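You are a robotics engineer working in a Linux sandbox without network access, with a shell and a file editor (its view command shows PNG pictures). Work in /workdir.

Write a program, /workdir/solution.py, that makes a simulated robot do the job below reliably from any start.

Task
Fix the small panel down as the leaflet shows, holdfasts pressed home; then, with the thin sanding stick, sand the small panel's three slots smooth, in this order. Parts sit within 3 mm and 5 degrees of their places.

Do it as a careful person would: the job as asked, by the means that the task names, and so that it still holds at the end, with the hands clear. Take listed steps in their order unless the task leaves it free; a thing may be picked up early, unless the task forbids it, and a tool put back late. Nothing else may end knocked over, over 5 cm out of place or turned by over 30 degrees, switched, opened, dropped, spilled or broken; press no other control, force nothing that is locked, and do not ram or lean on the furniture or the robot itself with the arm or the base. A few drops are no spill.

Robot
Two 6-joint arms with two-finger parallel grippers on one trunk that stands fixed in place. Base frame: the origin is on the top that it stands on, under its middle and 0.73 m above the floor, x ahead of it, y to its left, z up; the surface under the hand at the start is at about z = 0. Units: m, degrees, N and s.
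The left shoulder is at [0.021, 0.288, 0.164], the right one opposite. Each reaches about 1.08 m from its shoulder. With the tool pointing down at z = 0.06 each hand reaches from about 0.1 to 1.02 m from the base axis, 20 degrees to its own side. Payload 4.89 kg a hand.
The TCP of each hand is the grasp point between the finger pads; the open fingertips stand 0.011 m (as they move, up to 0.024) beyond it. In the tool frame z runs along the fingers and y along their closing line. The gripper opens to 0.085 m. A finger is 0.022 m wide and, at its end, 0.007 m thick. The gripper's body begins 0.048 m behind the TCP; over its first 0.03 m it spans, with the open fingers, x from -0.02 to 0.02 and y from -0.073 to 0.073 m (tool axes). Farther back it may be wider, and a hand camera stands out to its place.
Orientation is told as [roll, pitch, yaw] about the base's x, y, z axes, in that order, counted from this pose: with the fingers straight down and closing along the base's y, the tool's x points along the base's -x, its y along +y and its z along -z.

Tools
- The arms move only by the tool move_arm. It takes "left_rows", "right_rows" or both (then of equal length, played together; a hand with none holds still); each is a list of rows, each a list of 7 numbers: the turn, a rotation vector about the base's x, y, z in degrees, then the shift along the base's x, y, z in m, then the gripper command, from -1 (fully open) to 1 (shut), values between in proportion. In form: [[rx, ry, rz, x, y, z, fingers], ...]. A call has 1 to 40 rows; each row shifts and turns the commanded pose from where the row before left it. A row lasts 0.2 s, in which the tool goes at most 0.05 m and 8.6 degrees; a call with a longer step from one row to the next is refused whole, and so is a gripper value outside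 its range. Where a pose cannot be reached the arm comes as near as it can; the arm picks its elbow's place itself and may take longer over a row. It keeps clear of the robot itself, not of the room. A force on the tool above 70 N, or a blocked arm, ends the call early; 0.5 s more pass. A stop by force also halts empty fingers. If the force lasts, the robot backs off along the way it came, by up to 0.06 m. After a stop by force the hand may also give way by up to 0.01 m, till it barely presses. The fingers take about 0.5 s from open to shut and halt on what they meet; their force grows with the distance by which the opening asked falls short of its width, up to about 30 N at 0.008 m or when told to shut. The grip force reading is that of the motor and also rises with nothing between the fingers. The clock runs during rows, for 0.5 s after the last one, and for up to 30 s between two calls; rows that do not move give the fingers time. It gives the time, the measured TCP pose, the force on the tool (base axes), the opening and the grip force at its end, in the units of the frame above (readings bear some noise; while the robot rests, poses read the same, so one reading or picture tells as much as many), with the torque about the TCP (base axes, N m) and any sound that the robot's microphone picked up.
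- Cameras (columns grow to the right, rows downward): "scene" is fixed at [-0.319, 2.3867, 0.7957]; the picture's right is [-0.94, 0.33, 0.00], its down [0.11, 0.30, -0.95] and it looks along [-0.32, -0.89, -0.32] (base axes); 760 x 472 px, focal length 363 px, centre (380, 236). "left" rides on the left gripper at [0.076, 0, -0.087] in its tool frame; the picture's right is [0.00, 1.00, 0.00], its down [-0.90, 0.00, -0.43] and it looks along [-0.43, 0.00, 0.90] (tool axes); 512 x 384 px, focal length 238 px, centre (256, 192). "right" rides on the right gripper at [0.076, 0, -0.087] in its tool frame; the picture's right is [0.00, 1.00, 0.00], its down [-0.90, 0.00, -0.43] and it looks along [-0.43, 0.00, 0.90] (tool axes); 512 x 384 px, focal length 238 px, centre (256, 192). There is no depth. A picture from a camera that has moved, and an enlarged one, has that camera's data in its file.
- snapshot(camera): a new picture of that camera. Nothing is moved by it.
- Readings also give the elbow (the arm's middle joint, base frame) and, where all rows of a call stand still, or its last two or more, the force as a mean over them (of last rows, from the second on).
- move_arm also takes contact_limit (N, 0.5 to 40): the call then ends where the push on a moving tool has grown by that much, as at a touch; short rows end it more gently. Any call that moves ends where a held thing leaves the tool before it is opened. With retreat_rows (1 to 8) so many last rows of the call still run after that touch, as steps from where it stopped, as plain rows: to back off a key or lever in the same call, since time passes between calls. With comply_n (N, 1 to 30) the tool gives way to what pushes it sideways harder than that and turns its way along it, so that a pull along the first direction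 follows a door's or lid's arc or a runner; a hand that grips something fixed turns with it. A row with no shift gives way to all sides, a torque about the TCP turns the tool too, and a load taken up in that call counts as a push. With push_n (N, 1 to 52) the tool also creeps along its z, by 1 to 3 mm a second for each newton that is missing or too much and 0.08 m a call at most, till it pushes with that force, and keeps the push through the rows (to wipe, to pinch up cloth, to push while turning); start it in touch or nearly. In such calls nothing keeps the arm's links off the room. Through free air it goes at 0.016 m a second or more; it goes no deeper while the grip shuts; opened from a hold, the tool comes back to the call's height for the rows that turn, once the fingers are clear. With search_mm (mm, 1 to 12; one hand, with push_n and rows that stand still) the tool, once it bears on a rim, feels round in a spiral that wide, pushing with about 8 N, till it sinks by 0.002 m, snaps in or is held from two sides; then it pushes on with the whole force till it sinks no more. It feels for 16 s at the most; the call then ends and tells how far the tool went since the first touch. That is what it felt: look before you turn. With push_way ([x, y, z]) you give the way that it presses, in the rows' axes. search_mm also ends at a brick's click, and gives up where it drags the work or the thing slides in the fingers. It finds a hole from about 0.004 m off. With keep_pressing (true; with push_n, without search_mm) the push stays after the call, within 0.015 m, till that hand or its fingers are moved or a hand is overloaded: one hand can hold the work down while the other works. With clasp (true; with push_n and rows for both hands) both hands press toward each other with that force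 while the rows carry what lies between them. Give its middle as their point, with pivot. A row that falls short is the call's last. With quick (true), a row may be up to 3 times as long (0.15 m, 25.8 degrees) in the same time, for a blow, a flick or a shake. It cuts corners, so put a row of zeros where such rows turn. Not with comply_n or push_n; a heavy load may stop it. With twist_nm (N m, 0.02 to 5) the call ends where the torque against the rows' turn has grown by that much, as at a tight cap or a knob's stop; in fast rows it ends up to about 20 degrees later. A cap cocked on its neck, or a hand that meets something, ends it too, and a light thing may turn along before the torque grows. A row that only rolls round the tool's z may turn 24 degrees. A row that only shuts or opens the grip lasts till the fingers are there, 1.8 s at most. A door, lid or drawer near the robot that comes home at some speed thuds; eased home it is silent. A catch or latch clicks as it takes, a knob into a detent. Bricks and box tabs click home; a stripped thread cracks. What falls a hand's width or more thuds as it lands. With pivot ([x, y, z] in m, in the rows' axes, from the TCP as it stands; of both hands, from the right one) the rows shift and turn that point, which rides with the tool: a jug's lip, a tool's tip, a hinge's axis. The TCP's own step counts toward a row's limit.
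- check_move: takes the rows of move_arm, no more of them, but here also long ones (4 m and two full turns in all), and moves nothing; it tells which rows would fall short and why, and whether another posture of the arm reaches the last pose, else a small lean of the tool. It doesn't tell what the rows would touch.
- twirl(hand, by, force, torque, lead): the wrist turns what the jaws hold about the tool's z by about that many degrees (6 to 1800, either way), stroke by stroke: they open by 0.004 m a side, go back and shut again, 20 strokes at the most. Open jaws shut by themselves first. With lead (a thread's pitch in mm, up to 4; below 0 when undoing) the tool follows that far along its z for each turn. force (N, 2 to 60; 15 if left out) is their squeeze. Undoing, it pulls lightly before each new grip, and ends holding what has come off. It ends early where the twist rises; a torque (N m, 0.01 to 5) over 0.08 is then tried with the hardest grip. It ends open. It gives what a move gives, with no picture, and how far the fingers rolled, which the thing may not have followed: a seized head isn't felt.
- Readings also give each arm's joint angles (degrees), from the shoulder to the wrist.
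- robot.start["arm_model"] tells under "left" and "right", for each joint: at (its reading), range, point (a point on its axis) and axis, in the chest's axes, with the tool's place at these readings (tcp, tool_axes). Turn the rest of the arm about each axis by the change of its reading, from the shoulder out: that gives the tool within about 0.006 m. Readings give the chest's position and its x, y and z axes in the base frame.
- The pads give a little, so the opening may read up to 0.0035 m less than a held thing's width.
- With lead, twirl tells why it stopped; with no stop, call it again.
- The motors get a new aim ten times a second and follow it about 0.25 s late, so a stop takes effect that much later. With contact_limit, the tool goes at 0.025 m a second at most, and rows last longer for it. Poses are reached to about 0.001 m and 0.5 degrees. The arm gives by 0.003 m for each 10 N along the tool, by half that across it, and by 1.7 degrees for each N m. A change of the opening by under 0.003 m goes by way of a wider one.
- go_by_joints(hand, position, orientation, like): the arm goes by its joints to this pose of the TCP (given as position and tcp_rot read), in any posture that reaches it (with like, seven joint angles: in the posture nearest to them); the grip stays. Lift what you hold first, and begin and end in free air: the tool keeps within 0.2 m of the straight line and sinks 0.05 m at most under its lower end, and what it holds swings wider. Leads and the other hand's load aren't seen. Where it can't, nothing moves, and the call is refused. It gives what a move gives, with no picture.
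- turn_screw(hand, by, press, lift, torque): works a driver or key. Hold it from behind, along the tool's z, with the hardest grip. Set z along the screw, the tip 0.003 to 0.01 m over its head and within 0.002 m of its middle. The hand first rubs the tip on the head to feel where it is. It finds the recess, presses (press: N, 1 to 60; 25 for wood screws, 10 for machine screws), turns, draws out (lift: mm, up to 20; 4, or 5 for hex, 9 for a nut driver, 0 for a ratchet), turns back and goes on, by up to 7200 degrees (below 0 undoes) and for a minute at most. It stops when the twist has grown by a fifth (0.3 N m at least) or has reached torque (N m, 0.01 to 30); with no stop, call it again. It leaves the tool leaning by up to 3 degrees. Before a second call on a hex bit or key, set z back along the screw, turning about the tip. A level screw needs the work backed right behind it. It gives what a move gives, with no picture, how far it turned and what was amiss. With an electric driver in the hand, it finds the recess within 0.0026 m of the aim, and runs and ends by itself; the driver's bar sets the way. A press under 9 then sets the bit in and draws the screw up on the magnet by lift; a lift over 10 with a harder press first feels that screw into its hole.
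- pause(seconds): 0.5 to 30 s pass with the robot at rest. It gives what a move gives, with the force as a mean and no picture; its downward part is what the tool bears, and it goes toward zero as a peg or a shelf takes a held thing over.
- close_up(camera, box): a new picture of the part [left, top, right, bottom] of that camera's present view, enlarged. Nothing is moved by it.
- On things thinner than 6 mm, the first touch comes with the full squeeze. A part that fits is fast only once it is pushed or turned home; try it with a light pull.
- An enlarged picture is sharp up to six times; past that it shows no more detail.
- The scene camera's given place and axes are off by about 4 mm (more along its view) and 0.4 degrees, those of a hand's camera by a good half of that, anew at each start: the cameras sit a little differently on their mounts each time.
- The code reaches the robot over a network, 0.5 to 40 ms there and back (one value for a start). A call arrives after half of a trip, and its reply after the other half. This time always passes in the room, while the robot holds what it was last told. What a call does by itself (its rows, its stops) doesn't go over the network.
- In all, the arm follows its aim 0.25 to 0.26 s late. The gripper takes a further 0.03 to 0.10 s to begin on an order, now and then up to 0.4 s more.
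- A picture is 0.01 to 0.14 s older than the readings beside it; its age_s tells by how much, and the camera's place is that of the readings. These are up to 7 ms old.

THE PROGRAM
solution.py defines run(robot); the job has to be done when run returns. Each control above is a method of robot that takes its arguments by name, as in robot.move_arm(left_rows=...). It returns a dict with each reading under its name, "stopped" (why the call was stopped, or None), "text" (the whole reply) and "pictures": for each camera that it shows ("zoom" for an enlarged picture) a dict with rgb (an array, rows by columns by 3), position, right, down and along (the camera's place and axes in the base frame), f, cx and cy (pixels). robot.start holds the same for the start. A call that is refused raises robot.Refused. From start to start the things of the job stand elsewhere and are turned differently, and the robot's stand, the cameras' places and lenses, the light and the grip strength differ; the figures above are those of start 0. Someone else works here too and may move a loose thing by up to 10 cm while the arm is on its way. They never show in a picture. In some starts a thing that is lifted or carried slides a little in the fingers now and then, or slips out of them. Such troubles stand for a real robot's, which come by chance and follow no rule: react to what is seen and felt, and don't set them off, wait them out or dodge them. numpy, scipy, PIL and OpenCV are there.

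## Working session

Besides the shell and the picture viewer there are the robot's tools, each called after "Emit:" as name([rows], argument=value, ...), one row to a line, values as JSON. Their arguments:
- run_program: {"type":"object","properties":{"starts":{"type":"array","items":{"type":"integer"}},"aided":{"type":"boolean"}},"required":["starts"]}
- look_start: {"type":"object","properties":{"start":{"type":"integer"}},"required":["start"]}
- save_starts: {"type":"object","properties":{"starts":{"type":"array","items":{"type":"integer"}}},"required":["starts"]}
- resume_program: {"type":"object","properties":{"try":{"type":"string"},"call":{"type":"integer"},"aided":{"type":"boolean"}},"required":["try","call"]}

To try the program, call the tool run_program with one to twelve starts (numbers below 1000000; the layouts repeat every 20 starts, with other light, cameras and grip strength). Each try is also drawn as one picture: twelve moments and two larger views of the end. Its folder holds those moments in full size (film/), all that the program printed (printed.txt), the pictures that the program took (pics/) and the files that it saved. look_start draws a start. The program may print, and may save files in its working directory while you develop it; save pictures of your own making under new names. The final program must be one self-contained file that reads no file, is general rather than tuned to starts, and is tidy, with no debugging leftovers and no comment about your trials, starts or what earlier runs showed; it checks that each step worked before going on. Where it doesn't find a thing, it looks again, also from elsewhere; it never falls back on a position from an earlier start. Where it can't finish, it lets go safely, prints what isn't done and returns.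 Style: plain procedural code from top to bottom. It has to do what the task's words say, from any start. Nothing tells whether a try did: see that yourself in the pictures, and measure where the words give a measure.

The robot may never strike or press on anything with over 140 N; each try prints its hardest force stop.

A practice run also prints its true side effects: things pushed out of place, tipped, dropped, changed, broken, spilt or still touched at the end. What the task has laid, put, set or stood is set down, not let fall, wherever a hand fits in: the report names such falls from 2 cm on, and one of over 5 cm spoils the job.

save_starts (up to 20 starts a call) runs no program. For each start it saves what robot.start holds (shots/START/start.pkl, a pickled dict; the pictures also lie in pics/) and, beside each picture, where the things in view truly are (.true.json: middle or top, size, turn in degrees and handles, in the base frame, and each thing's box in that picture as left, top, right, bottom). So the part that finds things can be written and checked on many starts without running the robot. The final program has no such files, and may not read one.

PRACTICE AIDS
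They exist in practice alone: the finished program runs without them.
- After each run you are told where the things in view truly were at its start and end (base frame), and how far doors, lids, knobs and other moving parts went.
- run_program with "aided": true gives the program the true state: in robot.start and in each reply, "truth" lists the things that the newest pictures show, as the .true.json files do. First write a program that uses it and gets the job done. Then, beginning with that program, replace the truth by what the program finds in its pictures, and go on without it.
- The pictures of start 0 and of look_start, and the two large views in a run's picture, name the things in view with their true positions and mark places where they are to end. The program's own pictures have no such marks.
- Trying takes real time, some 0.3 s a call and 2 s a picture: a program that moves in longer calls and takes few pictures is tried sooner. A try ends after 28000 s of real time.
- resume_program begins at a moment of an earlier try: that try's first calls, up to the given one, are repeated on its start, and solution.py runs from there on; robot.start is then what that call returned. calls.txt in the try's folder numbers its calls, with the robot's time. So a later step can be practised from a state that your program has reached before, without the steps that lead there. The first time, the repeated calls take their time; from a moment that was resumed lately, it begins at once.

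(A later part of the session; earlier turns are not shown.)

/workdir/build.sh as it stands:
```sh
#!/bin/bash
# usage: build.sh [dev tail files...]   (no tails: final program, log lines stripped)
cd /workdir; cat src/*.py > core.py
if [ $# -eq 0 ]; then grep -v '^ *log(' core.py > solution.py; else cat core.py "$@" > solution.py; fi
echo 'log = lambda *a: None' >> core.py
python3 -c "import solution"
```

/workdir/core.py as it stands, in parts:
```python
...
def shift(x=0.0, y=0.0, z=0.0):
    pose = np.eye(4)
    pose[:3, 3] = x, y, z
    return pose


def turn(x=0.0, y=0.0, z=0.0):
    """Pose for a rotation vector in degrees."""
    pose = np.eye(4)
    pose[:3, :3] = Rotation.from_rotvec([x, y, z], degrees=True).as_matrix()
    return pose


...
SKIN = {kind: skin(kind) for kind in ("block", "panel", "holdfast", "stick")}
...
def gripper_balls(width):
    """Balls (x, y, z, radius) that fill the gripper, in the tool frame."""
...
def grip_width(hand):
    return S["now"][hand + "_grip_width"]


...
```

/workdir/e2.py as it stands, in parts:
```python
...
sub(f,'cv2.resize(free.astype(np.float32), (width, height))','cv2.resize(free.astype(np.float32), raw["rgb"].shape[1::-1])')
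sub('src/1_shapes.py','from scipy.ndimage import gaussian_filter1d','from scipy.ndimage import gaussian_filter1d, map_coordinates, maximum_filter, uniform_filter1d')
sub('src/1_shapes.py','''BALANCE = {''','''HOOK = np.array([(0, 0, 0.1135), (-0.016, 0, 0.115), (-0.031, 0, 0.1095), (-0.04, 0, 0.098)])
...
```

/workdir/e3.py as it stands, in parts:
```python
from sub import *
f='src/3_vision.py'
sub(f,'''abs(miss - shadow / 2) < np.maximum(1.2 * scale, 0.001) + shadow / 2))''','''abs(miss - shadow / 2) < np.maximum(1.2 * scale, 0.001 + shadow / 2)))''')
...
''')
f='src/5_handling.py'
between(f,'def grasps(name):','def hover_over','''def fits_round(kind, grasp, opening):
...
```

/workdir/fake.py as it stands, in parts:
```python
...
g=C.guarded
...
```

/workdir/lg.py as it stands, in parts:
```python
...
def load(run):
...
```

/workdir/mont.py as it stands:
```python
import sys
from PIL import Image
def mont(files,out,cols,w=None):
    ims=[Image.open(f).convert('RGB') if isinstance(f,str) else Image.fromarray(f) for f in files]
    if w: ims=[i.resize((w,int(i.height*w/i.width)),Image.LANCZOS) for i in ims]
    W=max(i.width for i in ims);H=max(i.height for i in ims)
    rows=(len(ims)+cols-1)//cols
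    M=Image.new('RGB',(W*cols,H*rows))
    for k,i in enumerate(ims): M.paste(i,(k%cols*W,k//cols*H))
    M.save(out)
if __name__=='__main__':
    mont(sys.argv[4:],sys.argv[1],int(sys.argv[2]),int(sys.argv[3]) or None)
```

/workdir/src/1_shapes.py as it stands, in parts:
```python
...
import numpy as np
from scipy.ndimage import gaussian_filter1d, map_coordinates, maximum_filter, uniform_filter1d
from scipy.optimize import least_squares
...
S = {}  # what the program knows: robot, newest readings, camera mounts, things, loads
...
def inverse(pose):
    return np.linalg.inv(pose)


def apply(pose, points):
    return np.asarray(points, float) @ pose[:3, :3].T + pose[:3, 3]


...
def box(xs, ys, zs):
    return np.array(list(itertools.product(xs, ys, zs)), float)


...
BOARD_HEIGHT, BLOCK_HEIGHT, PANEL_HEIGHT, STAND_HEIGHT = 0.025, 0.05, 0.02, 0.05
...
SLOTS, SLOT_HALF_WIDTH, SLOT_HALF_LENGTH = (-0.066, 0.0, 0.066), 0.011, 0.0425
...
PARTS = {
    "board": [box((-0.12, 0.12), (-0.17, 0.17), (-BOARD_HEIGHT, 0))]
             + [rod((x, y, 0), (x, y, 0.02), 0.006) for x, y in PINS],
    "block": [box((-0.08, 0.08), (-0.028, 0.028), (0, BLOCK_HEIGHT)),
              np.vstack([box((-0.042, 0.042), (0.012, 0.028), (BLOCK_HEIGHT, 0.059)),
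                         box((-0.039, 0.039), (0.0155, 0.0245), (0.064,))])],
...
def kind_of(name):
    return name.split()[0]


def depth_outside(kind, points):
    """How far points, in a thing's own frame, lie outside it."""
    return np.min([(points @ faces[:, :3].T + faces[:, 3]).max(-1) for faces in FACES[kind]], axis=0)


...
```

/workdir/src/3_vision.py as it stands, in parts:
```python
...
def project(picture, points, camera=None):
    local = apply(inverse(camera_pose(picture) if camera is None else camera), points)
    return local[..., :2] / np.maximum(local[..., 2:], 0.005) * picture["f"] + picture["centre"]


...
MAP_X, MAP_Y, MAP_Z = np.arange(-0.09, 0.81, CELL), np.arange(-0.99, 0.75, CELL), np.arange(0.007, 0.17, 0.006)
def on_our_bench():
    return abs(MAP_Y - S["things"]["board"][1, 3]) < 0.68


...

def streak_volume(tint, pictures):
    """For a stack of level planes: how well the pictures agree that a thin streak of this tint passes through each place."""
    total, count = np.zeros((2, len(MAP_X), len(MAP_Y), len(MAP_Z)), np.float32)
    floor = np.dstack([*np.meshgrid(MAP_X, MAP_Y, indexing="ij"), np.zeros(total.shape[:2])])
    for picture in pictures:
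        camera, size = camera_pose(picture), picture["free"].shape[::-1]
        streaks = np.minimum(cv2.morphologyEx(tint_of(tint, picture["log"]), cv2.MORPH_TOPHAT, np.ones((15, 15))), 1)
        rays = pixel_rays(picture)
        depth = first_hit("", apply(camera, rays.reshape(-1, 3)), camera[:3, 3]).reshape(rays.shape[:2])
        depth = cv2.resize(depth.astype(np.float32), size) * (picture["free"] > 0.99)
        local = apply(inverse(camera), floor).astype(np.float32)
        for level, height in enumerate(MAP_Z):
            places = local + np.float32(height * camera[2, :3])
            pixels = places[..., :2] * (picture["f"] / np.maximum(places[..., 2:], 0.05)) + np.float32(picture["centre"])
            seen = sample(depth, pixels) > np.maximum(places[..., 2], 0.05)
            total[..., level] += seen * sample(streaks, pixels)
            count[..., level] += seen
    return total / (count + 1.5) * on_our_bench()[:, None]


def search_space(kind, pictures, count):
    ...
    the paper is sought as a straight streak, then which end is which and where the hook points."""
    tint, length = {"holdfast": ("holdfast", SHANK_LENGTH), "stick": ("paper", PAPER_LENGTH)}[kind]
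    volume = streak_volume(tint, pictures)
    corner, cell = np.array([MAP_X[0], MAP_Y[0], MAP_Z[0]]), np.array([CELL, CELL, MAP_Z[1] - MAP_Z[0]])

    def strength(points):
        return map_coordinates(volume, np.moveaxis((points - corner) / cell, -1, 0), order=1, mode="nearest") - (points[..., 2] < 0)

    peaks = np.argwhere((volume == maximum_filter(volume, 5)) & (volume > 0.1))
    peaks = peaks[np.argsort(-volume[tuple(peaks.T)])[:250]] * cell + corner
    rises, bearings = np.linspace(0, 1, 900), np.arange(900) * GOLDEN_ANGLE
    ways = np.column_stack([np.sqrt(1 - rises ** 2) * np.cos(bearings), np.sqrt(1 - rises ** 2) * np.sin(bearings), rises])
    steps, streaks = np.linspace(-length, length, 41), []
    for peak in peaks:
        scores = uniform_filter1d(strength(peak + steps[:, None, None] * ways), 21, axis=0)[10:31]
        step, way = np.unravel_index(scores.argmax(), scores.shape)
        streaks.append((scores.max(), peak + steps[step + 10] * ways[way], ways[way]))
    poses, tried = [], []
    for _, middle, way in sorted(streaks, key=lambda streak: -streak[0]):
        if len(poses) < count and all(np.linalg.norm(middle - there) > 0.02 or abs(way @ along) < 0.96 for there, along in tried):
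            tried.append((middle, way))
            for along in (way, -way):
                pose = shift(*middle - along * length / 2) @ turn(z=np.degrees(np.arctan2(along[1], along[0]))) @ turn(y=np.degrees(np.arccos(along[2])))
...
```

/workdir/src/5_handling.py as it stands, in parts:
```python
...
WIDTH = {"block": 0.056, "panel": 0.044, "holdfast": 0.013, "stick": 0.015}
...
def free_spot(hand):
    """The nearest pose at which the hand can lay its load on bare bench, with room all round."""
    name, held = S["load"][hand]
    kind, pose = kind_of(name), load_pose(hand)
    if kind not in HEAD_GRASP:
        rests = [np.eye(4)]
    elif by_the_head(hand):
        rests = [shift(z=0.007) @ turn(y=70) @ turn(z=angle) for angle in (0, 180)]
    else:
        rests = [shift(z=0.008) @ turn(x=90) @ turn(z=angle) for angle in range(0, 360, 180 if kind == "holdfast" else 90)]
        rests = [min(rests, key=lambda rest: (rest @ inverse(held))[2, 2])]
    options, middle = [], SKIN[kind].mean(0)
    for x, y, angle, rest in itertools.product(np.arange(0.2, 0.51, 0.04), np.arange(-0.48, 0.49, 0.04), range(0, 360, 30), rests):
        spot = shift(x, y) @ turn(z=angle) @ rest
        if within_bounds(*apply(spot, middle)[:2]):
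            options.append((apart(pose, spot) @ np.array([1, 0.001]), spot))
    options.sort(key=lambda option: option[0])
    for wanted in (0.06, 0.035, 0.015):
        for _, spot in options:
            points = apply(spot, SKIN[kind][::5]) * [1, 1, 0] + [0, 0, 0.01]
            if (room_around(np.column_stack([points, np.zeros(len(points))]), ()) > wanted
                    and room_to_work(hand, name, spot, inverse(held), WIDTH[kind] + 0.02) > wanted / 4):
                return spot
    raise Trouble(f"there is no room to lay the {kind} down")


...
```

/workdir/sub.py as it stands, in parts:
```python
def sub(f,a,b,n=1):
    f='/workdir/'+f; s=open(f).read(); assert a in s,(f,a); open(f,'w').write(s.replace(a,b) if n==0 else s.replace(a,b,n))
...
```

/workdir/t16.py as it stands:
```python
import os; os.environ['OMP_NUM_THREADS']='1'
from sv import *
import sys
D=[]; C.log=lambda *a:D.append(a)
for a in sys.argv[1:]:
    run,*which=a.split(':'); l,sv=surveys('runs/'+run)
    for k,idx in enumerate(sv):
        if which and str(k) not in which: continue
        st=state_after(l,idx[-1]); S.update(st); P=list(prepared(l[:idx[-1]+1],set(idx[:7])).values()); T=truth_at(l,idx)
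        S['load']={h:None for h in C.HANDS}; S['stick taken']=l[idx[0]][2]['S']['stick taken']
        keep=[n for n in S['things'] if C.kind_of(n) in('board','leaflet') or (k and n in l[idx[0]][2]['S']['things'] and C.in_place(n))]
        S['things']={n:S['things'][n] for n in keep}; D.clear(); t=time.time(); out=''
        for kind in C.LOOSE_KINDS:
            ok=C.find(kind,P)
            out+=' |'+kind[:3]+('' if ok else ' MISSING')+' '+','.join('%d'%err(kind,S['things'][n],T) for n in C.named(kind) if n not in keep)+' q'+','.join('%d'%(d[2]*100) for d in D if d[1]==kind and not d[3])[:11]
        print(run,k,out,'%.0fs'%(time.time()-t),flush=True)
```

View /workdir/v/a_018_start13.png

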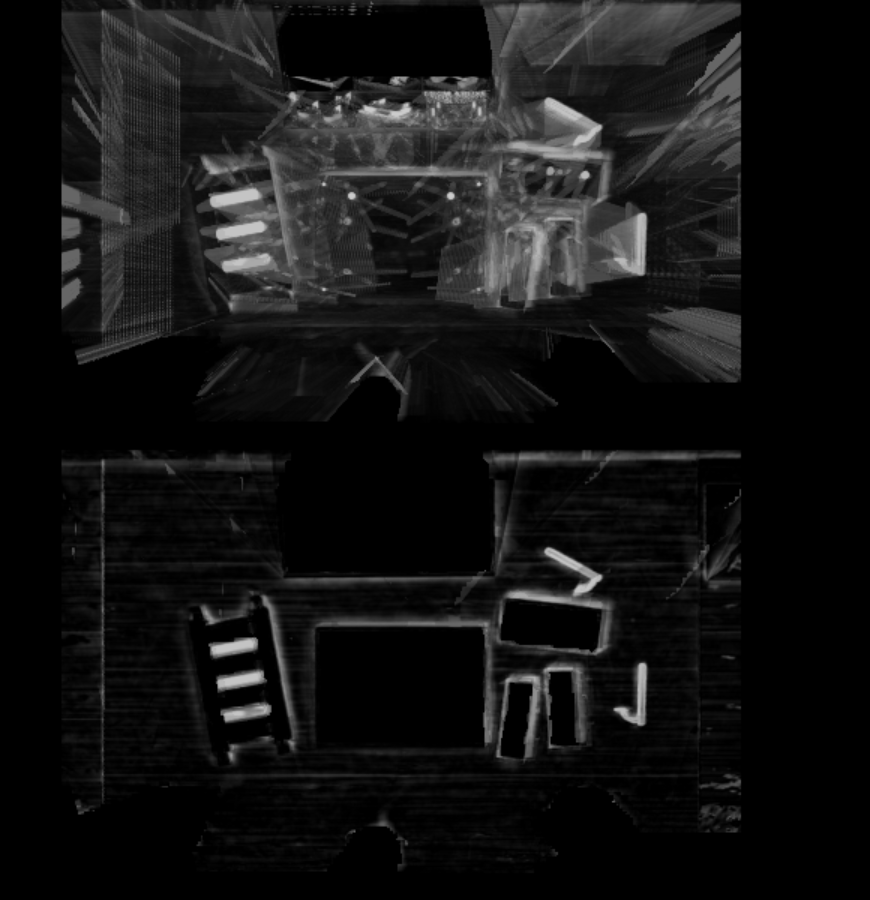

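```bash
cd /workdir && cat sub.py && cat > e4.py <<'EOF'
from sub import *
V='src/3_vision.py'
sub(V,'''        depth = cv2.resize(depth.astype(np.float32), size) * (picture["free"] > 0.99)
''','''        depth = cv2.resize(depth.astype(np.float32), size) * (picture["free"] > 0.99)
        for name, pose in S["things"].items():
            for part in STREAKY.get(kind_of(name), ()):
                cv2.fillConvexPoly(depth, cv2.convexHull(project(picture, apply(pose, part)).clip(-9999, 9999).astype(np.int32)), 0)
''')
sub(V,'''def streak_volume(tint, pictures):''','''# Parts of things that look like streaks themselves: the slots and the leaflet's print.
STREAKY = {"panel": [box((-0.046, 0.046), (y - 0.014, y + 0.014), (PANEL_HEIGHT,)) for y in SLOTS], "leaflet": PARTS["leaflet"]}


def streak_volume(tint, pictures):''')
sub(V,'''    return total / (count + 1.5) * on_our_bench()[:, None]''','''    return gaussian_filter(total / (count + 1.5), (0.7, 0.7, 0.5), mode="nearest") * on_our_bench()[:, None]''')
sub(V,'''    peaks = np.argwhere((volume == maximum_filter(volume, 5)) & (volume > 0.1))
    peaks = peaks[np.argsort(-volume[tuple(peaks.T)])[:250]] * cell + corner
''','''    peaks = np.argwhere((volume == maximum_filter(volume, 5)) & (volume > 0.1))
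    peaks = peaks[np.argsort(-volume[tuple(peaks.T)])] * cell + corner
    for name, pose in S["things"].items():
        peaks = peaks[depth_outside(kind_of(name), apply(inverse(pose), peaks)) > 0.002]
''')
sub(V,'''    for peak in peaks:
''','''    for peak in peaks[:250]:
''')
sub('src/1_shapes.py','import gaussian_filter1d,','import gaussian_filter, gaussian_filter1d,')
EOF
python3 e4.py && ./build.sh dev/keep.py dev/rec.py && (python3 t17.py 018_start12:0 > o1.txt & python3 t17.py 018_start13:0 > o2.txt; wait; cat o1.txt o2.txt)
```

```text
def sub(f,a,b,n=1):
    f='/workdir/'+f; s=open(f).read(); assert a in s,(f,a); open(f,'w').write(s.replace(a,b) if n==0 else s.replace(a,b,n))
def between(f,a,b,new):
    f='/workdir/'+f; s=open(f).read(); i=s.index(a); j=s.index(b,i+1) if b else len(s); open(f,'w').write(s[:i]+new+s[j:])
018_start12 {'board': [0.335, -0.003, 0.025], 'leaflet': [0.644, -0.823, 0.0], 'leaflet 2': [0.63, 0.108, 0.0], 'stand': [0.536, -0.301, 0.0], 'panel': [0.326, 0.324, 0.0], 'block': [0.368, -0.323, 0.0], 'block 2': [0.085, -0.133, 0.0], 'holdfast': [0.33, -0.486, 0.009], 'holdfast 2': [0.202, -0.481, 0.007], 'stick': [0.565, -0.231, 0.008]}
1867 [0.7917 0.6988 0.5321 0.4249 0.3221]
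holdfast [ 2  4 13 14 15] [0.7243 0.7213 0.6692 0.6671 0.665 ] [0.44 0.71 0.68 0.66 0.64 0.6  0.62 0.62 0.64 0.66 0.68 0.71 0.68]
holdfast 2 [18 19 24 25 27] [0.6357 0.6086 0.5693 0.5692 0.5643] [0.46 0.57 0.57 0.57 0.57 0.56 0.56 0.54 0.54 0.49 0.51 0.55 0.6 ]
[ 0.331 -0.484  0.006] [0.94 0.34 0.01] 0.97 1
[ 0.447 -0.442  0.007] [-0.94 -0.34 -0.01] 0.52 37
[ 0.2   -0.477  0.004] [0.12 0.99 0.1 ] 0.96 2
[ 0.215 -0.356  0.016] [-0.12 -0.99 -0.1 ] 0.63 29
[ 0.42  -0.375  0.169] [0. 0. 1.] 0.13 255
[ 0.42  -0.375  0.292] [ 0.  0. -1.] 0.19 248
[ 0.444 -0.456  0.002] [-0.49  0.28  0.83] 0.35 92
[ 0.384 -0.422  0.103] [ 0.49 -0.28 -0.83] 0.53 57
[ 0.462 -0.017  0.023] [ 0.   -1.    0.04] 0.44 406
[ 0.462 -0.14   0.028] [-0.    1.   -0.04] 0.37 410
[ 0.474 -0.009  0.151] [0. 0. 1.] 0.12 501
[ 0.474 -0.009  0.274] [ 0.  0. -1.] 0.24 505
[0.474 0.009 0.148] [ 0.   -0.7   0.72] 0.06 515
[ 0.474 -0.077  0.237] [-0.    0.7  -0.72] 0.07 517
018_start13 {'board': [0.335, -0.054, 0.025], 'leaflet': [0.652, -0.029, 0.0], 'stand': [0.455, -0.351, 0.0], 'panel': [0.348, 0.268, 0.0], 'block': [0.293, -0.375, 0.0], 'block 2': [0.269, -0.284, 0.0], 'holdfast': [0.382, -0.536, 0.009], 'holdfast 2': [0.608, -0.343, 0.009], 'stick': [0.476, -0.28, 0.008]}
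2186 [0.7626 0.7161 0.5185 0.4698 0.3649]
holdfast [10 12 14] [0.7161 0.6954 0.6639] [0.47 0.69 0.69 0.68 0.66 0.64 0.62 0.6  0.58 0.54 0.58 0.57 0.57]
holdfast 2 [ 4  5  6  8 26] [0.7329 0.732  0.7276 0.7269 0.6157] [0.51 0.67 0.69 0.7  0.71 0.71 0.71 0.71 0.59 0.6  0.6  0.62 0.7 ]
[ 0.606 -0.341  0.007] [-0.46 -0.89  0.01] 0.89 1
[ 0.549 -0.45   0.008] [ 0.46  0.89 -0.01] 0.64 22
[ 0.256 -0.531  0.007] [1. 0. 0.] 0.68 21
[ 0.379 -0.531  0.007] [-1. -0.  0.] 0.95 3
[ 0.519 -0.275  0.006] [-0.13 -0.99  0.02] 0.54 67
[ 0.504 -0.397  0.008] [ 0.13  0.99 -0.02] 0.57 78
[ 0.517 -0.307  0.005] [-0.13 -0.99  0.02] 0.61 62
[ 0.501 -0.429  0.007] [ 0.13  0.99 -0.02] 0.48 70
[ 0.499 -0.418  0.076] [-0.01  0.6   0.8 ] 0.39 121
[ 0.498 -0.344  0.174] [ 0.01 -0.6  -0.8 ] 0.51 117
[ 0.351 -0.335  0.039] [-0.94  0.13  0.32] 0.29 210
[ 0.235 -0.319  0.078] [ 0.94 -0.13 -0.32] 0.53 200
[ 0.498 -0.413  0.05 ] [0.01 0.44 0.9 ] 0.46 114
[ 0.499 -0.359  0.161] [-0.01 -0.44 -0.9 ] 0.54 100
```

```bash
cd /workdir && python3 - <<'EOF'
from sub import *
V='src/3_vision.py'
sub(V,'''        return map_coordinates(volume, np.moveaxis((points - corner) / cell, -1, 0), order=1, mode="nearest") - (points[..., 2] < 0)
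''','''        values = map_coordinates(volume, np.moveaxis((points - corner) / cell, -1, 0), order=1, mode="nearest")
        return values * (points[..., 2] < MAP_Z[-1]) - (points[..., 2] < 0)
''')
EOF
./build.sh dev/keep.py dev/rec.py; cat fake.py; (timeout 550 python3 t16.py 018_start3 018_start5 018_start6 018_start7 018_start10 018_start12 > o1.txt 2>&1 & timeout 550 python3 t16.py 018_start8:0:1:2:3:4 018_start9 018_start11 018_start13 018_start14 018_start15 > o2.txt 2>&1; wait; cat o1.txt o2.txt)
```

```text
import os; os.environ['OMP_NUM_THREADS']='1'
from off import *
import sys, traceback
from scipy.spatial.transform import Rotation as R
start=load('runs/005_start0')[0][2]
class Fake:
    Refused=type('Refused',(Exception,),{})
    def __init__(s):
        s.start=start; s.now={k:v for k,v in start.items() if k.startswith(('left','right'))}; s.now.update(stopped=None,text=''); s.rows=0
    def check_move(s,**a): return ''
    def move_arm(s,**a):
        n=dict(s.now)
        for h in C.HANDS:
            for r in a.get(h+'_rows',[]):
                s.rows+=1
                assert np.linalg.norm(r[:3])<=8.6 and np.linalg.norm(r[3:6])<=0.05,r
                n[h+'_position']=np.add(n[h+'_position'],r[3:6])
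                n[h+'_tcp_rot']=(R.from_rotvec(r[:3],degrees=True)*R.from_euler('xyz',n[h+'_tcp_rot'],degrees=True)).as_euler('xyz',degrees=True)
                n[h+'_grip_width']=max(0.0425*(1-r[6]),s.hold.get(h,0) if r[6]>0.99 else 0)
        s.now=n; return n
    hold={}
C.look=lambda *a:None
C.fit=lambda name,pose,*a,**k:(pose,0.9)
C.fibres=lambda *a:0
sq=C.squeeze
def squeeze(h,n,p): Fake.hold[h]=C.WIDTH[C.kind_of(n)]; sq(h,n,p)
C.squeeze=squeeze
def press(hand,name):
    notes.append('P%.0f'%(1000*C.clearance(hand,S['things'][name]@C.HEAD_GRASP['holdfast'],0.036,[name]))); return True
C.press_home=press
g=C.guarded
def lower(hand,target,height,limit=0): C.line_up(hand,target); return 0
C.lower=lower
def guarded(hand,goal,limit=0,step=0):
    if S['load'][hand]:
        z=C.apply(goal@S['load'][hand][1],C.SKIN[C.kind_of(S['load'][hand][0])])[:,2].min()
        if z<0: goal=C.shift(z=-z)@goal
    return g(hand,goal)
C.guarded=guarded
V='-v' in sys.argv
def log(*a):
    if V and a[0].strip(): print(*a)
    if a[0]=='STEP' and a[1]: notes.append('|'+a[1][0].replace('set_','')[:4])
    if a[0]=='grasp' and sys._getframe(2).f_code.co_name!='take': return
    if a[0]=='grasp' and a[1]: notes.append('%s%d/%.0f'%(a[1][1][0],np.degrees(np.arccos(min(1,-a[1][2][2]))),a[2]*1000))
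    if a[0]=='grasp' and not a[1]: notes.append('NONE')
    if a[0]=='travel' and a[4]<0.03: notes.append('m%d'%(a[4]*1000))
    if a[0]=='travel' and S['load'][a[1]] and a[8]>0.315: notes.append('^%d'%(a[8]*100))
    if a[0] in('slide','lay down'): notes.append(a[0].upper())
    if a[0]=='meeting': notes.append('M%d'%(a[1][2]*100))
    if a[0]=='watch' and abs(a[2][1])!=90: notes.append('w%d'%a[2][1])
C.log=log
for s in [int(a) for a in sys.argv[1:] if a[0]!='-']:
    notes=[]; t=time.time(); r=Fake(); C.begin(r)
    S['things']=pickle.load(open(f'v/things{s}.pkl','rb'))[0]; S['things']['stick']=C.stick_home(S['things']['stand'])
    try:
        for h in C.HANDS: C.park(h)
        C.work(); notes.append('OK')
    except C.Trouble as e: notes.append('TROUBLE '+str(e)+' in '+' '.join(f.name for f in traceback.extract_tb(e.__traceback__)[2:]))
    print(s,' '.join(notes),'%.0fs'%(time.time()-t),flush=True)
018_start3 0  |sta 0 q77,0 |pan 1 q86 |blo 1,0 q92,80 |hol 2,3 q95,90,62,56 |sti 0 q88 18s
018_start3 1  |sta 0 q75 |pan  q |blo  q |hol 2,3 q97,93,71,65 |sti 1 q89 11s
018_start3 2  |sta 0 q77 |pan  q |blo  q |hol 1,14 q86,70,60,57 |sti 1 q90 16s
018_start3 3  |sta 0 q75 |pan  q |blo  q |hol 2,1 q93,85,60,59 |sti 1 q90 16s
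018_start3 4  |sta 0 q74 |pan  q |blo  q |hol 3,0 q92,85,63,57 |sti 0 q84 16s
018_start3 5  |sta 0 q74 |pan  q |blo  q |hol 3,1 q89,83,63,60 |sti 1 q86 21s
018_start3 6  |sta 0 q73 |pan  q |blo  q |hol 3,0 q92,84,60,56 |sti 1 q86 18s
018_start3 7  |sta 0 q76 |pan  q |blo  q |hol 2,0 q95,83,62,62 |sti 1 q89 22s
018_start3 8  |sta 0 q77 |pan  q |blo  q |hol 2,0 q95,83,62,57 |sti 1 q90 18s
018_start5 0  |sta 1 q74 |pan 1 q93 |blo 0,0 q83,78 |hol 0,1 q93,90,59,57 |sti 0 q89 18s
018_start5 1  |sta 0 q77 |pan 1 q93 |blo 0 q82 |hol 0,2 q94,84,61,56 |sti 0 q86 17s
018_start6 0  |sta 0 q74,0 |pan 1 q92 |blo 0,0 q94,88 |hol 2,4 q91,89,64,52 |sti 0 q85 17s
018_start7 0  |sta 0 q76 |pan 1 q88 |blo 0,0 q86,81 |hol 1,1 q96,96,70,63 |sti 0 q83 21s
018_start10 0  |sta 0 q78 |pan 1 q93 |blo 0,0 q95,84 |hol 2,1 q94,93,66,56 |sti 0 q88 18s
018_start10 1  |sta 0 q77 |pan 1 q93 |blo 0 q96 |hol 1,1 q94,94,59,59 |sti 0 q88 20s
018_start12 0  |sta 0 q77,0,0 |pan 0 q88 |blo 0,0 q96,87 |hol 1,1 q97,96,45,44 |sti 0 q86 19s
018_start12 1  |sta 0 q77 |pan 0 q89 |blo  q |hol 1,1 q97,95,49,48 |sti 0 q87 16s
018_start12 2  |sta 0 q79 |pan  q |blo  q |hol 2 q95,52,50,41 |sti 0 q86 13s
018_start12 3  |sta 0 q78 |pan  q |blo  q |hol 1 q95,47,47,41 |sti 1 q86 12s
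018_start12 4  |sta 0 q78 |pan  q |blo  q |hol 1 q96,49,43,12 |sti 0 q89 12s
018_start12 5  |sta 0 q79 |pan  q |blo  q |hol 4 q87,49,43,40 |sti 0 q89 13s
018_start12 6  |sta 0 q77 |pan  q |blo  q |hol 2 q95,50,50,43 |sti 0 q84 13s
018_start12 7  |sta 0 q78 |pan  q |blo  q |hol 3 q95,51,46,44 |sti 0 q91 12s
018_start12 8  |sta 0 q77 |pan  q |blo  q |hol 1 q96,52,38,32 |sti 0 q86 13s
018_start8 0  |sta 0 q78,24,0 |pan 1 q87 |blo 0,0 q86,85 |hol 2,3 q90,84,61,59 |sti 1 q88 16s
018_start8 1  |sta 0 q79,27,0 |pan  q |blo  q |hol 4 q88 |sti 1 q87 12s
018_start8 2  |sta 0 q81,44,32 |pan  q |blo  q |hol  q |sti 1 q0,91,19 12s
018_start8 3  |sta 0 q81,42,40 |pan  q |blo  q |hol  q |sti 1 q0,94 18s
018_start8 4  |sta 0 q81,43,28 |pan  q |blo  q |hol  q |sti 1 q7,91 17s
018_start9 0  |sta 0 q73 |pan 0 q94 |blo 1,0 q85,85 |hol 2,0 q95,91,55,55 |sti 0 q81 23s
018_start9 1  |sta 0 q75,20 |pan 0 q94 |blo 0,0 q85,85 |hol 2,0 q95,90,78,63 |sti 1 q84 25s
018_start9 2  |sta 0 q74,0 |pan 0 q94 |blo 0 q96 |hol 2,1 q94,92,79,69 |sti 0 q82 21s
018_start9 3  |sta 0 q74,0 |pan  q |blo  q |hol 1,2 q93,92,79,57 |sti 0 q82 15s
018_start9 4  |sta 0 q74 |pan  q |blo  q |hol 1,1 q93,93,73,57 |sti 0 q85 13s
018_start9 5  |sta 0 q74 |pan  q |blo  q |hol 1,1 q95,94,80,64 |sti 0 q84 12s
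018_start9 6  |sta 0 q74 |pan  q |blo  q |hol 2,4 q96,86,62,56 |sti 0 q85 11s
018_start11 0  |sta 0 q69 |pan 1 q86 |blo 1,1 q90,89 |hol 4,1 q91,87,56,48 |sti 0 q83 18s
018_start11 1  |sta 0 q71 |pan  q |blo  q |hol 2 q88,56,55,54 |sti 0 q83 14s
018_start11 2  |sta 0 q72 |pan  q |blo  q |hol 0 q89,56,51,47 |sti 0 q85 14s
018_start11 3  |sta 0 q71 |pan  q |blo  q |hol 3 q88,61,59,55 |sti 0 q82 15s
018_start11 4  |sta 0 q71 |pan  q |blo  q |hol 6 q82,56,56,56 |sti 0 q84 13s
018_start11 5  |sta 0 q72 |pan  q |blo  q |hol 1 q90,57,57,56 |sti 0 q82 12s
018_start11 6  |sta 0 q72 |pan  q |blo  q |hol 2 q91,56,56,53 |sti 0 q86 12s
018_start11 7  |sta 0 q70 |pan  q |blo  q |hol 3 q89,57,45,44 |sti 0 q80 11s
018_start13 0  |sta 1 q74,0 |pan 0 q90 |blo 2,1 q83,79 |hol 3,0 q95,89,61,56 |sti 1 q83 17s
018_start13 1  |sta 1 q72,0 |pan 0 q88 |blo 2,1 q80,75 |hol 1,2 q94,93,63,62 |sti 1 q81 16s
018_start13 2  |sta 0 q72,0 |pan 0 q90 |blo 1 q92 |hol 3,2 q94,86,67,65 |sti 1 q82 15s
018_start14 0  |sta 0 q72 |pan 0 q90 |blo 0,0 q79,79 |hol 1,1 q91,90,56,56 |sti 0 q88 17s
018_start14 1  |sta 0 q72 |pan 1 q88 |blo  q |hol 1,1 q94,88,59,59 |sti 0 q86 16s
018_start14 2  |sta 0 q72 |pan  q |blo  q |hol 1,1 q88,83,62,62 |sti 0 q90 13s
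018_start14 3  |sta 0 q72 |pan  q |blo  q |hol 1,2 q90,88,59,54 |sti 0 q86 13s
018_start14 4  |sta 0 q73 |pan  q |blo  q |hol  q |sti 0 q90 4s
018_start15 0  |sta 0 q80 |pan 1 q89 |blo 0,1 q89,86 |hol 1,2 q95,94,69,57 |sti 1 q95 16s
```

```bash
cd /workdir && (timeout 570 python3 fake.py 0 1 2 3 4 5 6 7 8 9 > o1.txt 2>&1 & timeout 570 python3 fake.py 10 11 13 14 15 16 17 18 19 > o2.txt 2>&1; wait; cat o1.txt o2.txt)
```

```text
0 |part r0/18 |part r0/19 |part l14/15 |hold r0/19 M8 P19 |hold l0/1 M10 m15 P19 |sand r0/19 |insp OK 23s
1 |part r0/14 |part r0/19 |part l15/15 |hold l1/18 M10 P19 |hold r29/11 M10 P19 |sand r0/19 |insp OK 18s
2 |part r0/19 |part r29/13 |part l15/15 |hold r30/11 M10 P19 |hold r30/-9 LAY DOWN r0/18 M8 P19 |sand r0/19 |insp OK 49s
3 |part r0/19 |part r29/6 |part l15/15 |hold r0/19 M8 P19 |hold r9/15 M8 P19 |sand r0/18 |insp OK 13s
4 |move r0/18 TROUBLE there is no room to lay the holdfast down in move_aside lay_down as_if free_spot 5s
5 |part r0/19 |part r58/6 LAY DOWN |part r0/13 |part l0/19 |hold r0/2 M8 P19 |hold r1/1 M8 P19 |sand r0/19 |insp OK 59s
6 |part r14/17 |part r15/14 |part l0/19 |hold r0/17 M8 P19 |hold r14/14 M8 P19 |sand r0/19 |insp OK 12s
7 |move r0/15 TROUBLE there is no room to lay the holdfast down in move_aside lay_down as_if free_spot 7s
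8 |move r3/9 TROUBLE there is no room to lay the holdfast down in move_aside lay_down as_if free_spot 27s
9 |part r0/19 |part r14/17 |part l15/15 |hold r0/18 M8 P19 |hold r0/6 M8 P19 |sand r0/19 |insp OK 13s
10 |part r0/19 |part r15/17 |part l0/19 |hold r0/18 M8 P19 |hold r0/18 M8 P19 |sand r0/19 |insp OK 10s
11 |part r0/19 |part r0/19 |move r28/-4 TROUBLE there is no room to lay the holdfast down in move_aside lay_down as_if free_spot 27s
13 |part r0/14 |part r14/17 |part l0/18 |hold r0/19 M8 P19 |hold r0/18 M8 P19 |sand r0/19 |insp OK 14s
14 |part r15/10 |part r0/19 |part l0/13 |hold r15/10 M8 P19 |hold r1/-5 M8 P19 |sand r0/19 |insp OK 53s
15 |part r0/19 |part r57/-4 |move l15/14 TROUBLE there is no room to lay the holdfast down in move_aside lay_down as_if free_spot 12s
16 |part r0/17 |part r15/11 |part l0/19 |hold r0/19 M8 P19 |hold l0/18 M13 P19 |sand r0/19 |insp w75 OK 12s
17 |part r0/19 |part r15/17 |part l0/19 |hold l0/18 M13 P19 |hold r0/18 M10 P19 |sand r0/19 |insp OK 10s
18 |part r0/19 |part r14/17 |part l0/19 |hold r0/19 M8 P19 |hold r14/-4 M8 P19 |sand r0/18 |insp OK 26s
19 |part r0/19 |part r57/6 |part l0/18 |hold r0/18 M8 P19 |hold l0/13 M8 P19 |sand r0/19 |insp OK 14s
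```

```bash
cd /workdir && python3 - <<'EOF'
from sub import *
sub('src/5_handling.py','rests = [shift(z=0.008) @ turn(x=90)','rests = [shift(z=0.014) @ turn(x=90)')
sub('fake.py','''        if z<0: goal=C.shift(z=-z)@goal
''','''        if z<0: goal=C.shift(z=-z)@goal
    else:
        b=C.gripper_balls(C.grip_width(hand)); z=(C.apply(goal,b[:,:3])[:,2]-b[:,3]).min()
        if z<0: r=g(hand,C.shift(z=-z)@goal); S['now']['stopped']='touch'; return r-z
''')
sub('fake.py',"n=dict(s.now)\n","n=dict(s.now); n['stopped']=None\n")
EOF
./build.sh dev/keep.py dev/rec.py; (timeout 570 python3 fake.py 4 7 2 > o1.txt 2>&1 & timeout 570 python3 fake.py 8 11 15 > o2.txt 2>&1; wait; cat o1.txt o2.txt)
```

```text
4 |move r0/18 LAY DOWN |part r14/12 |part r15/16 |part l0/17 |hold r1/19 M8 P19 |hold r0/9 M8 P19 |sand r0/18 |insp OK 15s
7 |move r0/15 LAY DOWN |part l0/19 |part r14/17 |part l0/19 |hold r0/18 M8 P19 |hold r0/18 M8 P19 |sand r0/18 |insp OK 10s
2 |part r0/19 |part r29/13 |part l15/15 |hold r30/11 M10 P19 |hold r30/-9 LAY DOWN r0/19 M8 P19 |sand r0/19 |insp OK 34s
8 |move r3/9 LAY DOWN |part l0/19 |part r30/8 |part l0/10 |hold r0/19 M8 P19 |hold r28/-14 r1/18 M8 P19 |sand r0/18 |insp OK 69s
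11 |part r0/19 |part r0/19 |move r28/-4 TROUBLE there is no room to lay the holdfast down in move_aside lay_down as_if free_spot 27s
15 |part r0/19 |part r57/-4 |move l15/14 LAY DOWN |part l0/19 |hold r0/19 M8 P19 |hold r0/19 M8 P19 |sand r0/18 |insp OK 15s
```

```bash
cd /workdir && timeout 570 python3 fake.py 11 -v 2>&1 | tail -22; python3 - <<'EOF'
import pickle, numpy as np
for s in (11,):
    T=pickle.load(open(f'/workdir/v/things{s}.pkl','rb'))[0]
    for n,p in T.items(): print(n,p[:3,3].round(3),p[:3,0].round(2),p[:3,2].round(2))
EOF
cat plan.py
```

```text
grasp ('holdfast', 'right', array([-0.1283, -0.1723, -0.9766]), array([-0.0023,  0.0234,  0.0783]), 0.034) 0.0106
grasp ('holdfast 2', 'right', array([ 0.1471,  0.598 , -0.7879]), array([-0.0074,  0.0223,  0.0657]), 0.034) -0.007
grasp ('holdfast 2', 'right', array([-0.0163, -0.0113, -0.9998]), array([0.0027, 0.0233, 0.0833]), 0.034) -0.0044
STEP ('set_part', ('block',))
grasp ('block', 'right', array([ 0., -0., -1.]), array([0.   , 0.   , 0.047]), 0.074) 0.019
grasp ('block', 'right', array([ 0., -0., -1.]), array([0.   , 0.   , 0.047]), 0.074) 0.019
travel right [ 0.3116 -0.3629  0.137 ] margin 0.03 rows 28 top 0.16109764953394531 ends 0.09498579774663642 0.06922083913695139
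check block 0.9 (array([0., 0., 0.]), array([0., 0., 0.]))
before closing 0.9
in hand block 0.9 (array([0., 0., 0.]), array([0., 0., 0.]))
travel right [ 0.3144 -0.2122  0.117 ] margin 0.03 rows 7 top 0.1169963522626273 ends 0.026715532639711354 0.04999999995611298
in hand block 0.9 (array([0., 0., 0.]), array([0., 0., 0.]))
pushed (array([ 0.,  0., -0.]), array([-0.,  0., -0.]))
check block 0.9 (array([0., 0., 0.]), array([0., 0., 0.]))
STEP ('move_aside', (['holdfast 2'],))
grasp ('holdfast 2', 'right', array([-0.0617,  0.4711, -0.8799]), array([-0.0068,  0.0204,  0.072 ]), 0.034) -0.0044
travel right [ 0.3364 -0.3001  0.1973] margin 0.03 rows 12 top 0.19727025227027503 ends 0.09498579774663642 0.09521297251385562
travel right [ 0.3723 -0.3413  0.1227] margin 0.03 rows 3 top 0.17239753476421998 ends 0.09521297251385567 0.06595303832015287
check holdfast 2 0.9 (array([0., 0., 0.]), array([0., 0., 0.]))
before closing 0.9
way (array([0., 0., 0.]), array([0., 0., 0.]))
11 |part r0/19 |part r0/19 |move r28/-4 TROUBLE there is no room to lay the holdfast down in move_aside lay_down as_if free_spot 30s
board [ 0.334 -0.103  0.025] [ 1. -0. -0.] [0. 0. 1.]
leaflet [ 0.674 -0.075  0.   ] [1.   0.01 0.  ] [-0. -0.  1.]
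stand [ 0.503 -0.403 -0.   ] [-0.02 -1.   -0.  ] [ 0. -0.  1.]
stick [ 0.515 -0.33   0.009] [ 1.    0.05 -0.01] [0.01 0.   1.  ]
panel [0.27  0.249 0.   ] [0.11 0.99 0.  ] [ 0. -0.  1.]
block [ 0.312 -0.363  0.   ] [-0.99 -0.1  -0.  ] [-0.  0.  1.]
block 2 [ 0.355 -0.484  0.   ] [-0.99  0.16  0.  ] [-0. -0.  1.]
holdfast [ 0.465 -0.165  0.003] [-0.8  0.6 -0.1] [0.6  0.8  0.05]
holdfast 2 [ 0.308 -0.329  0.007] [-0.59  0.8   0.11] [0.8  0.55 0.24]
from off import *
from mont import mont
def plan(things,title=''):
    im=np.full((420,640,3),255,np.uint8); k=500
    f=lambda p:np.int32(np.column_stack([(0.62-p[:,1])*k,(0.78-p[:,0])*k]))
    for y in (0.42,-0.42): cv2.circle(im,tuple(f(np.array([[0.06,y]]))[0].tolist()),int(0.075*k),(150,150,150),-1)
    for n,p in things.items():
        for part in C.PARTS[C.kind_of(n)]: cv2.polylines(im,[cv2.convexHull(f(C.apply(p,part)))],True,{'holdfast':(0,0,255),'stick':(255,0,0),'block':(120,60,0),'panel':(255,140,0)}.get(C.kind_of(n),(0,0,0)),1)
    cv2.putText(im,title,(5,20),0,0.7,(0,0,0),2); return im
if __name__=='__main__':
    import sys
    mont([plan(pickle.load(open(f'v/things{s}.pkl','rb'))[0],s) for s in sys.argv[1:]],'v/a.png',3)
```

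```bash
cd /workdir && python3 - <<'EOF'
from sub import *
H='src/5_handling.py'
sub(H,'rests = [shift(z=0.014) @ turn(x=90)','rests = [turn(x=90)')
sub(H,'rests = [shift(z=0.007) @ turn(y=70)','rests = [turn(y=70)')
sub(H,'''    options, middle = [], SKIN[kind].mean(0)
''','''    points = np.vstack([SKIN[kind], apply(inverse(held) @ shift(z=0.006), gripper_balls(WIDTH[kind] + 0.02)[:, :3])])
    rests = [shift(z=-apply(rest, points)[:, 2].min()) @ rest for rest in rests]
    options, middle = [], SKIN[kind].mean(0)
''')
EOF
./build.sh dev/keep.py dev/rec.py; (timeout 570 python3 fake.py 11 4  > o1.txt 2>&1 & timeout 570 python3 fake.py 5 15 > o2.txt 2>&1; wait; cat o1.txt o2.txt)
```

```text
11 |part r0/19 |part r0/19 |move r28/-4 LAY DOWN |part l0/18 |hold r0/19 M10 P19 |hold r12/11 M8 P19 |sand r0/19 |insp OK 30s
4 |move r0/18 LAY DOWN |part r14/12 |part r15/16 |part l0/17 |hold r1/19 M8 P19 |hold r0/9 M8 P19 |sand r0/18 |insp OK 18s
5 |part r0/19 |part r58/6 LAY DOWN |part r0/13 |part l0/19 |hold r0/2 M8 P19 |hold r1/1 M8 P19 |sand r0/19 |insp OK 60s
15 |part r0/19 |part r57/-4 |move l15/14 LAY DOWN |part l0/19 |hold r0/19 M8 P19 |hold r0/19 M8 P19 |sand r0/18 |insp OK 17s
```

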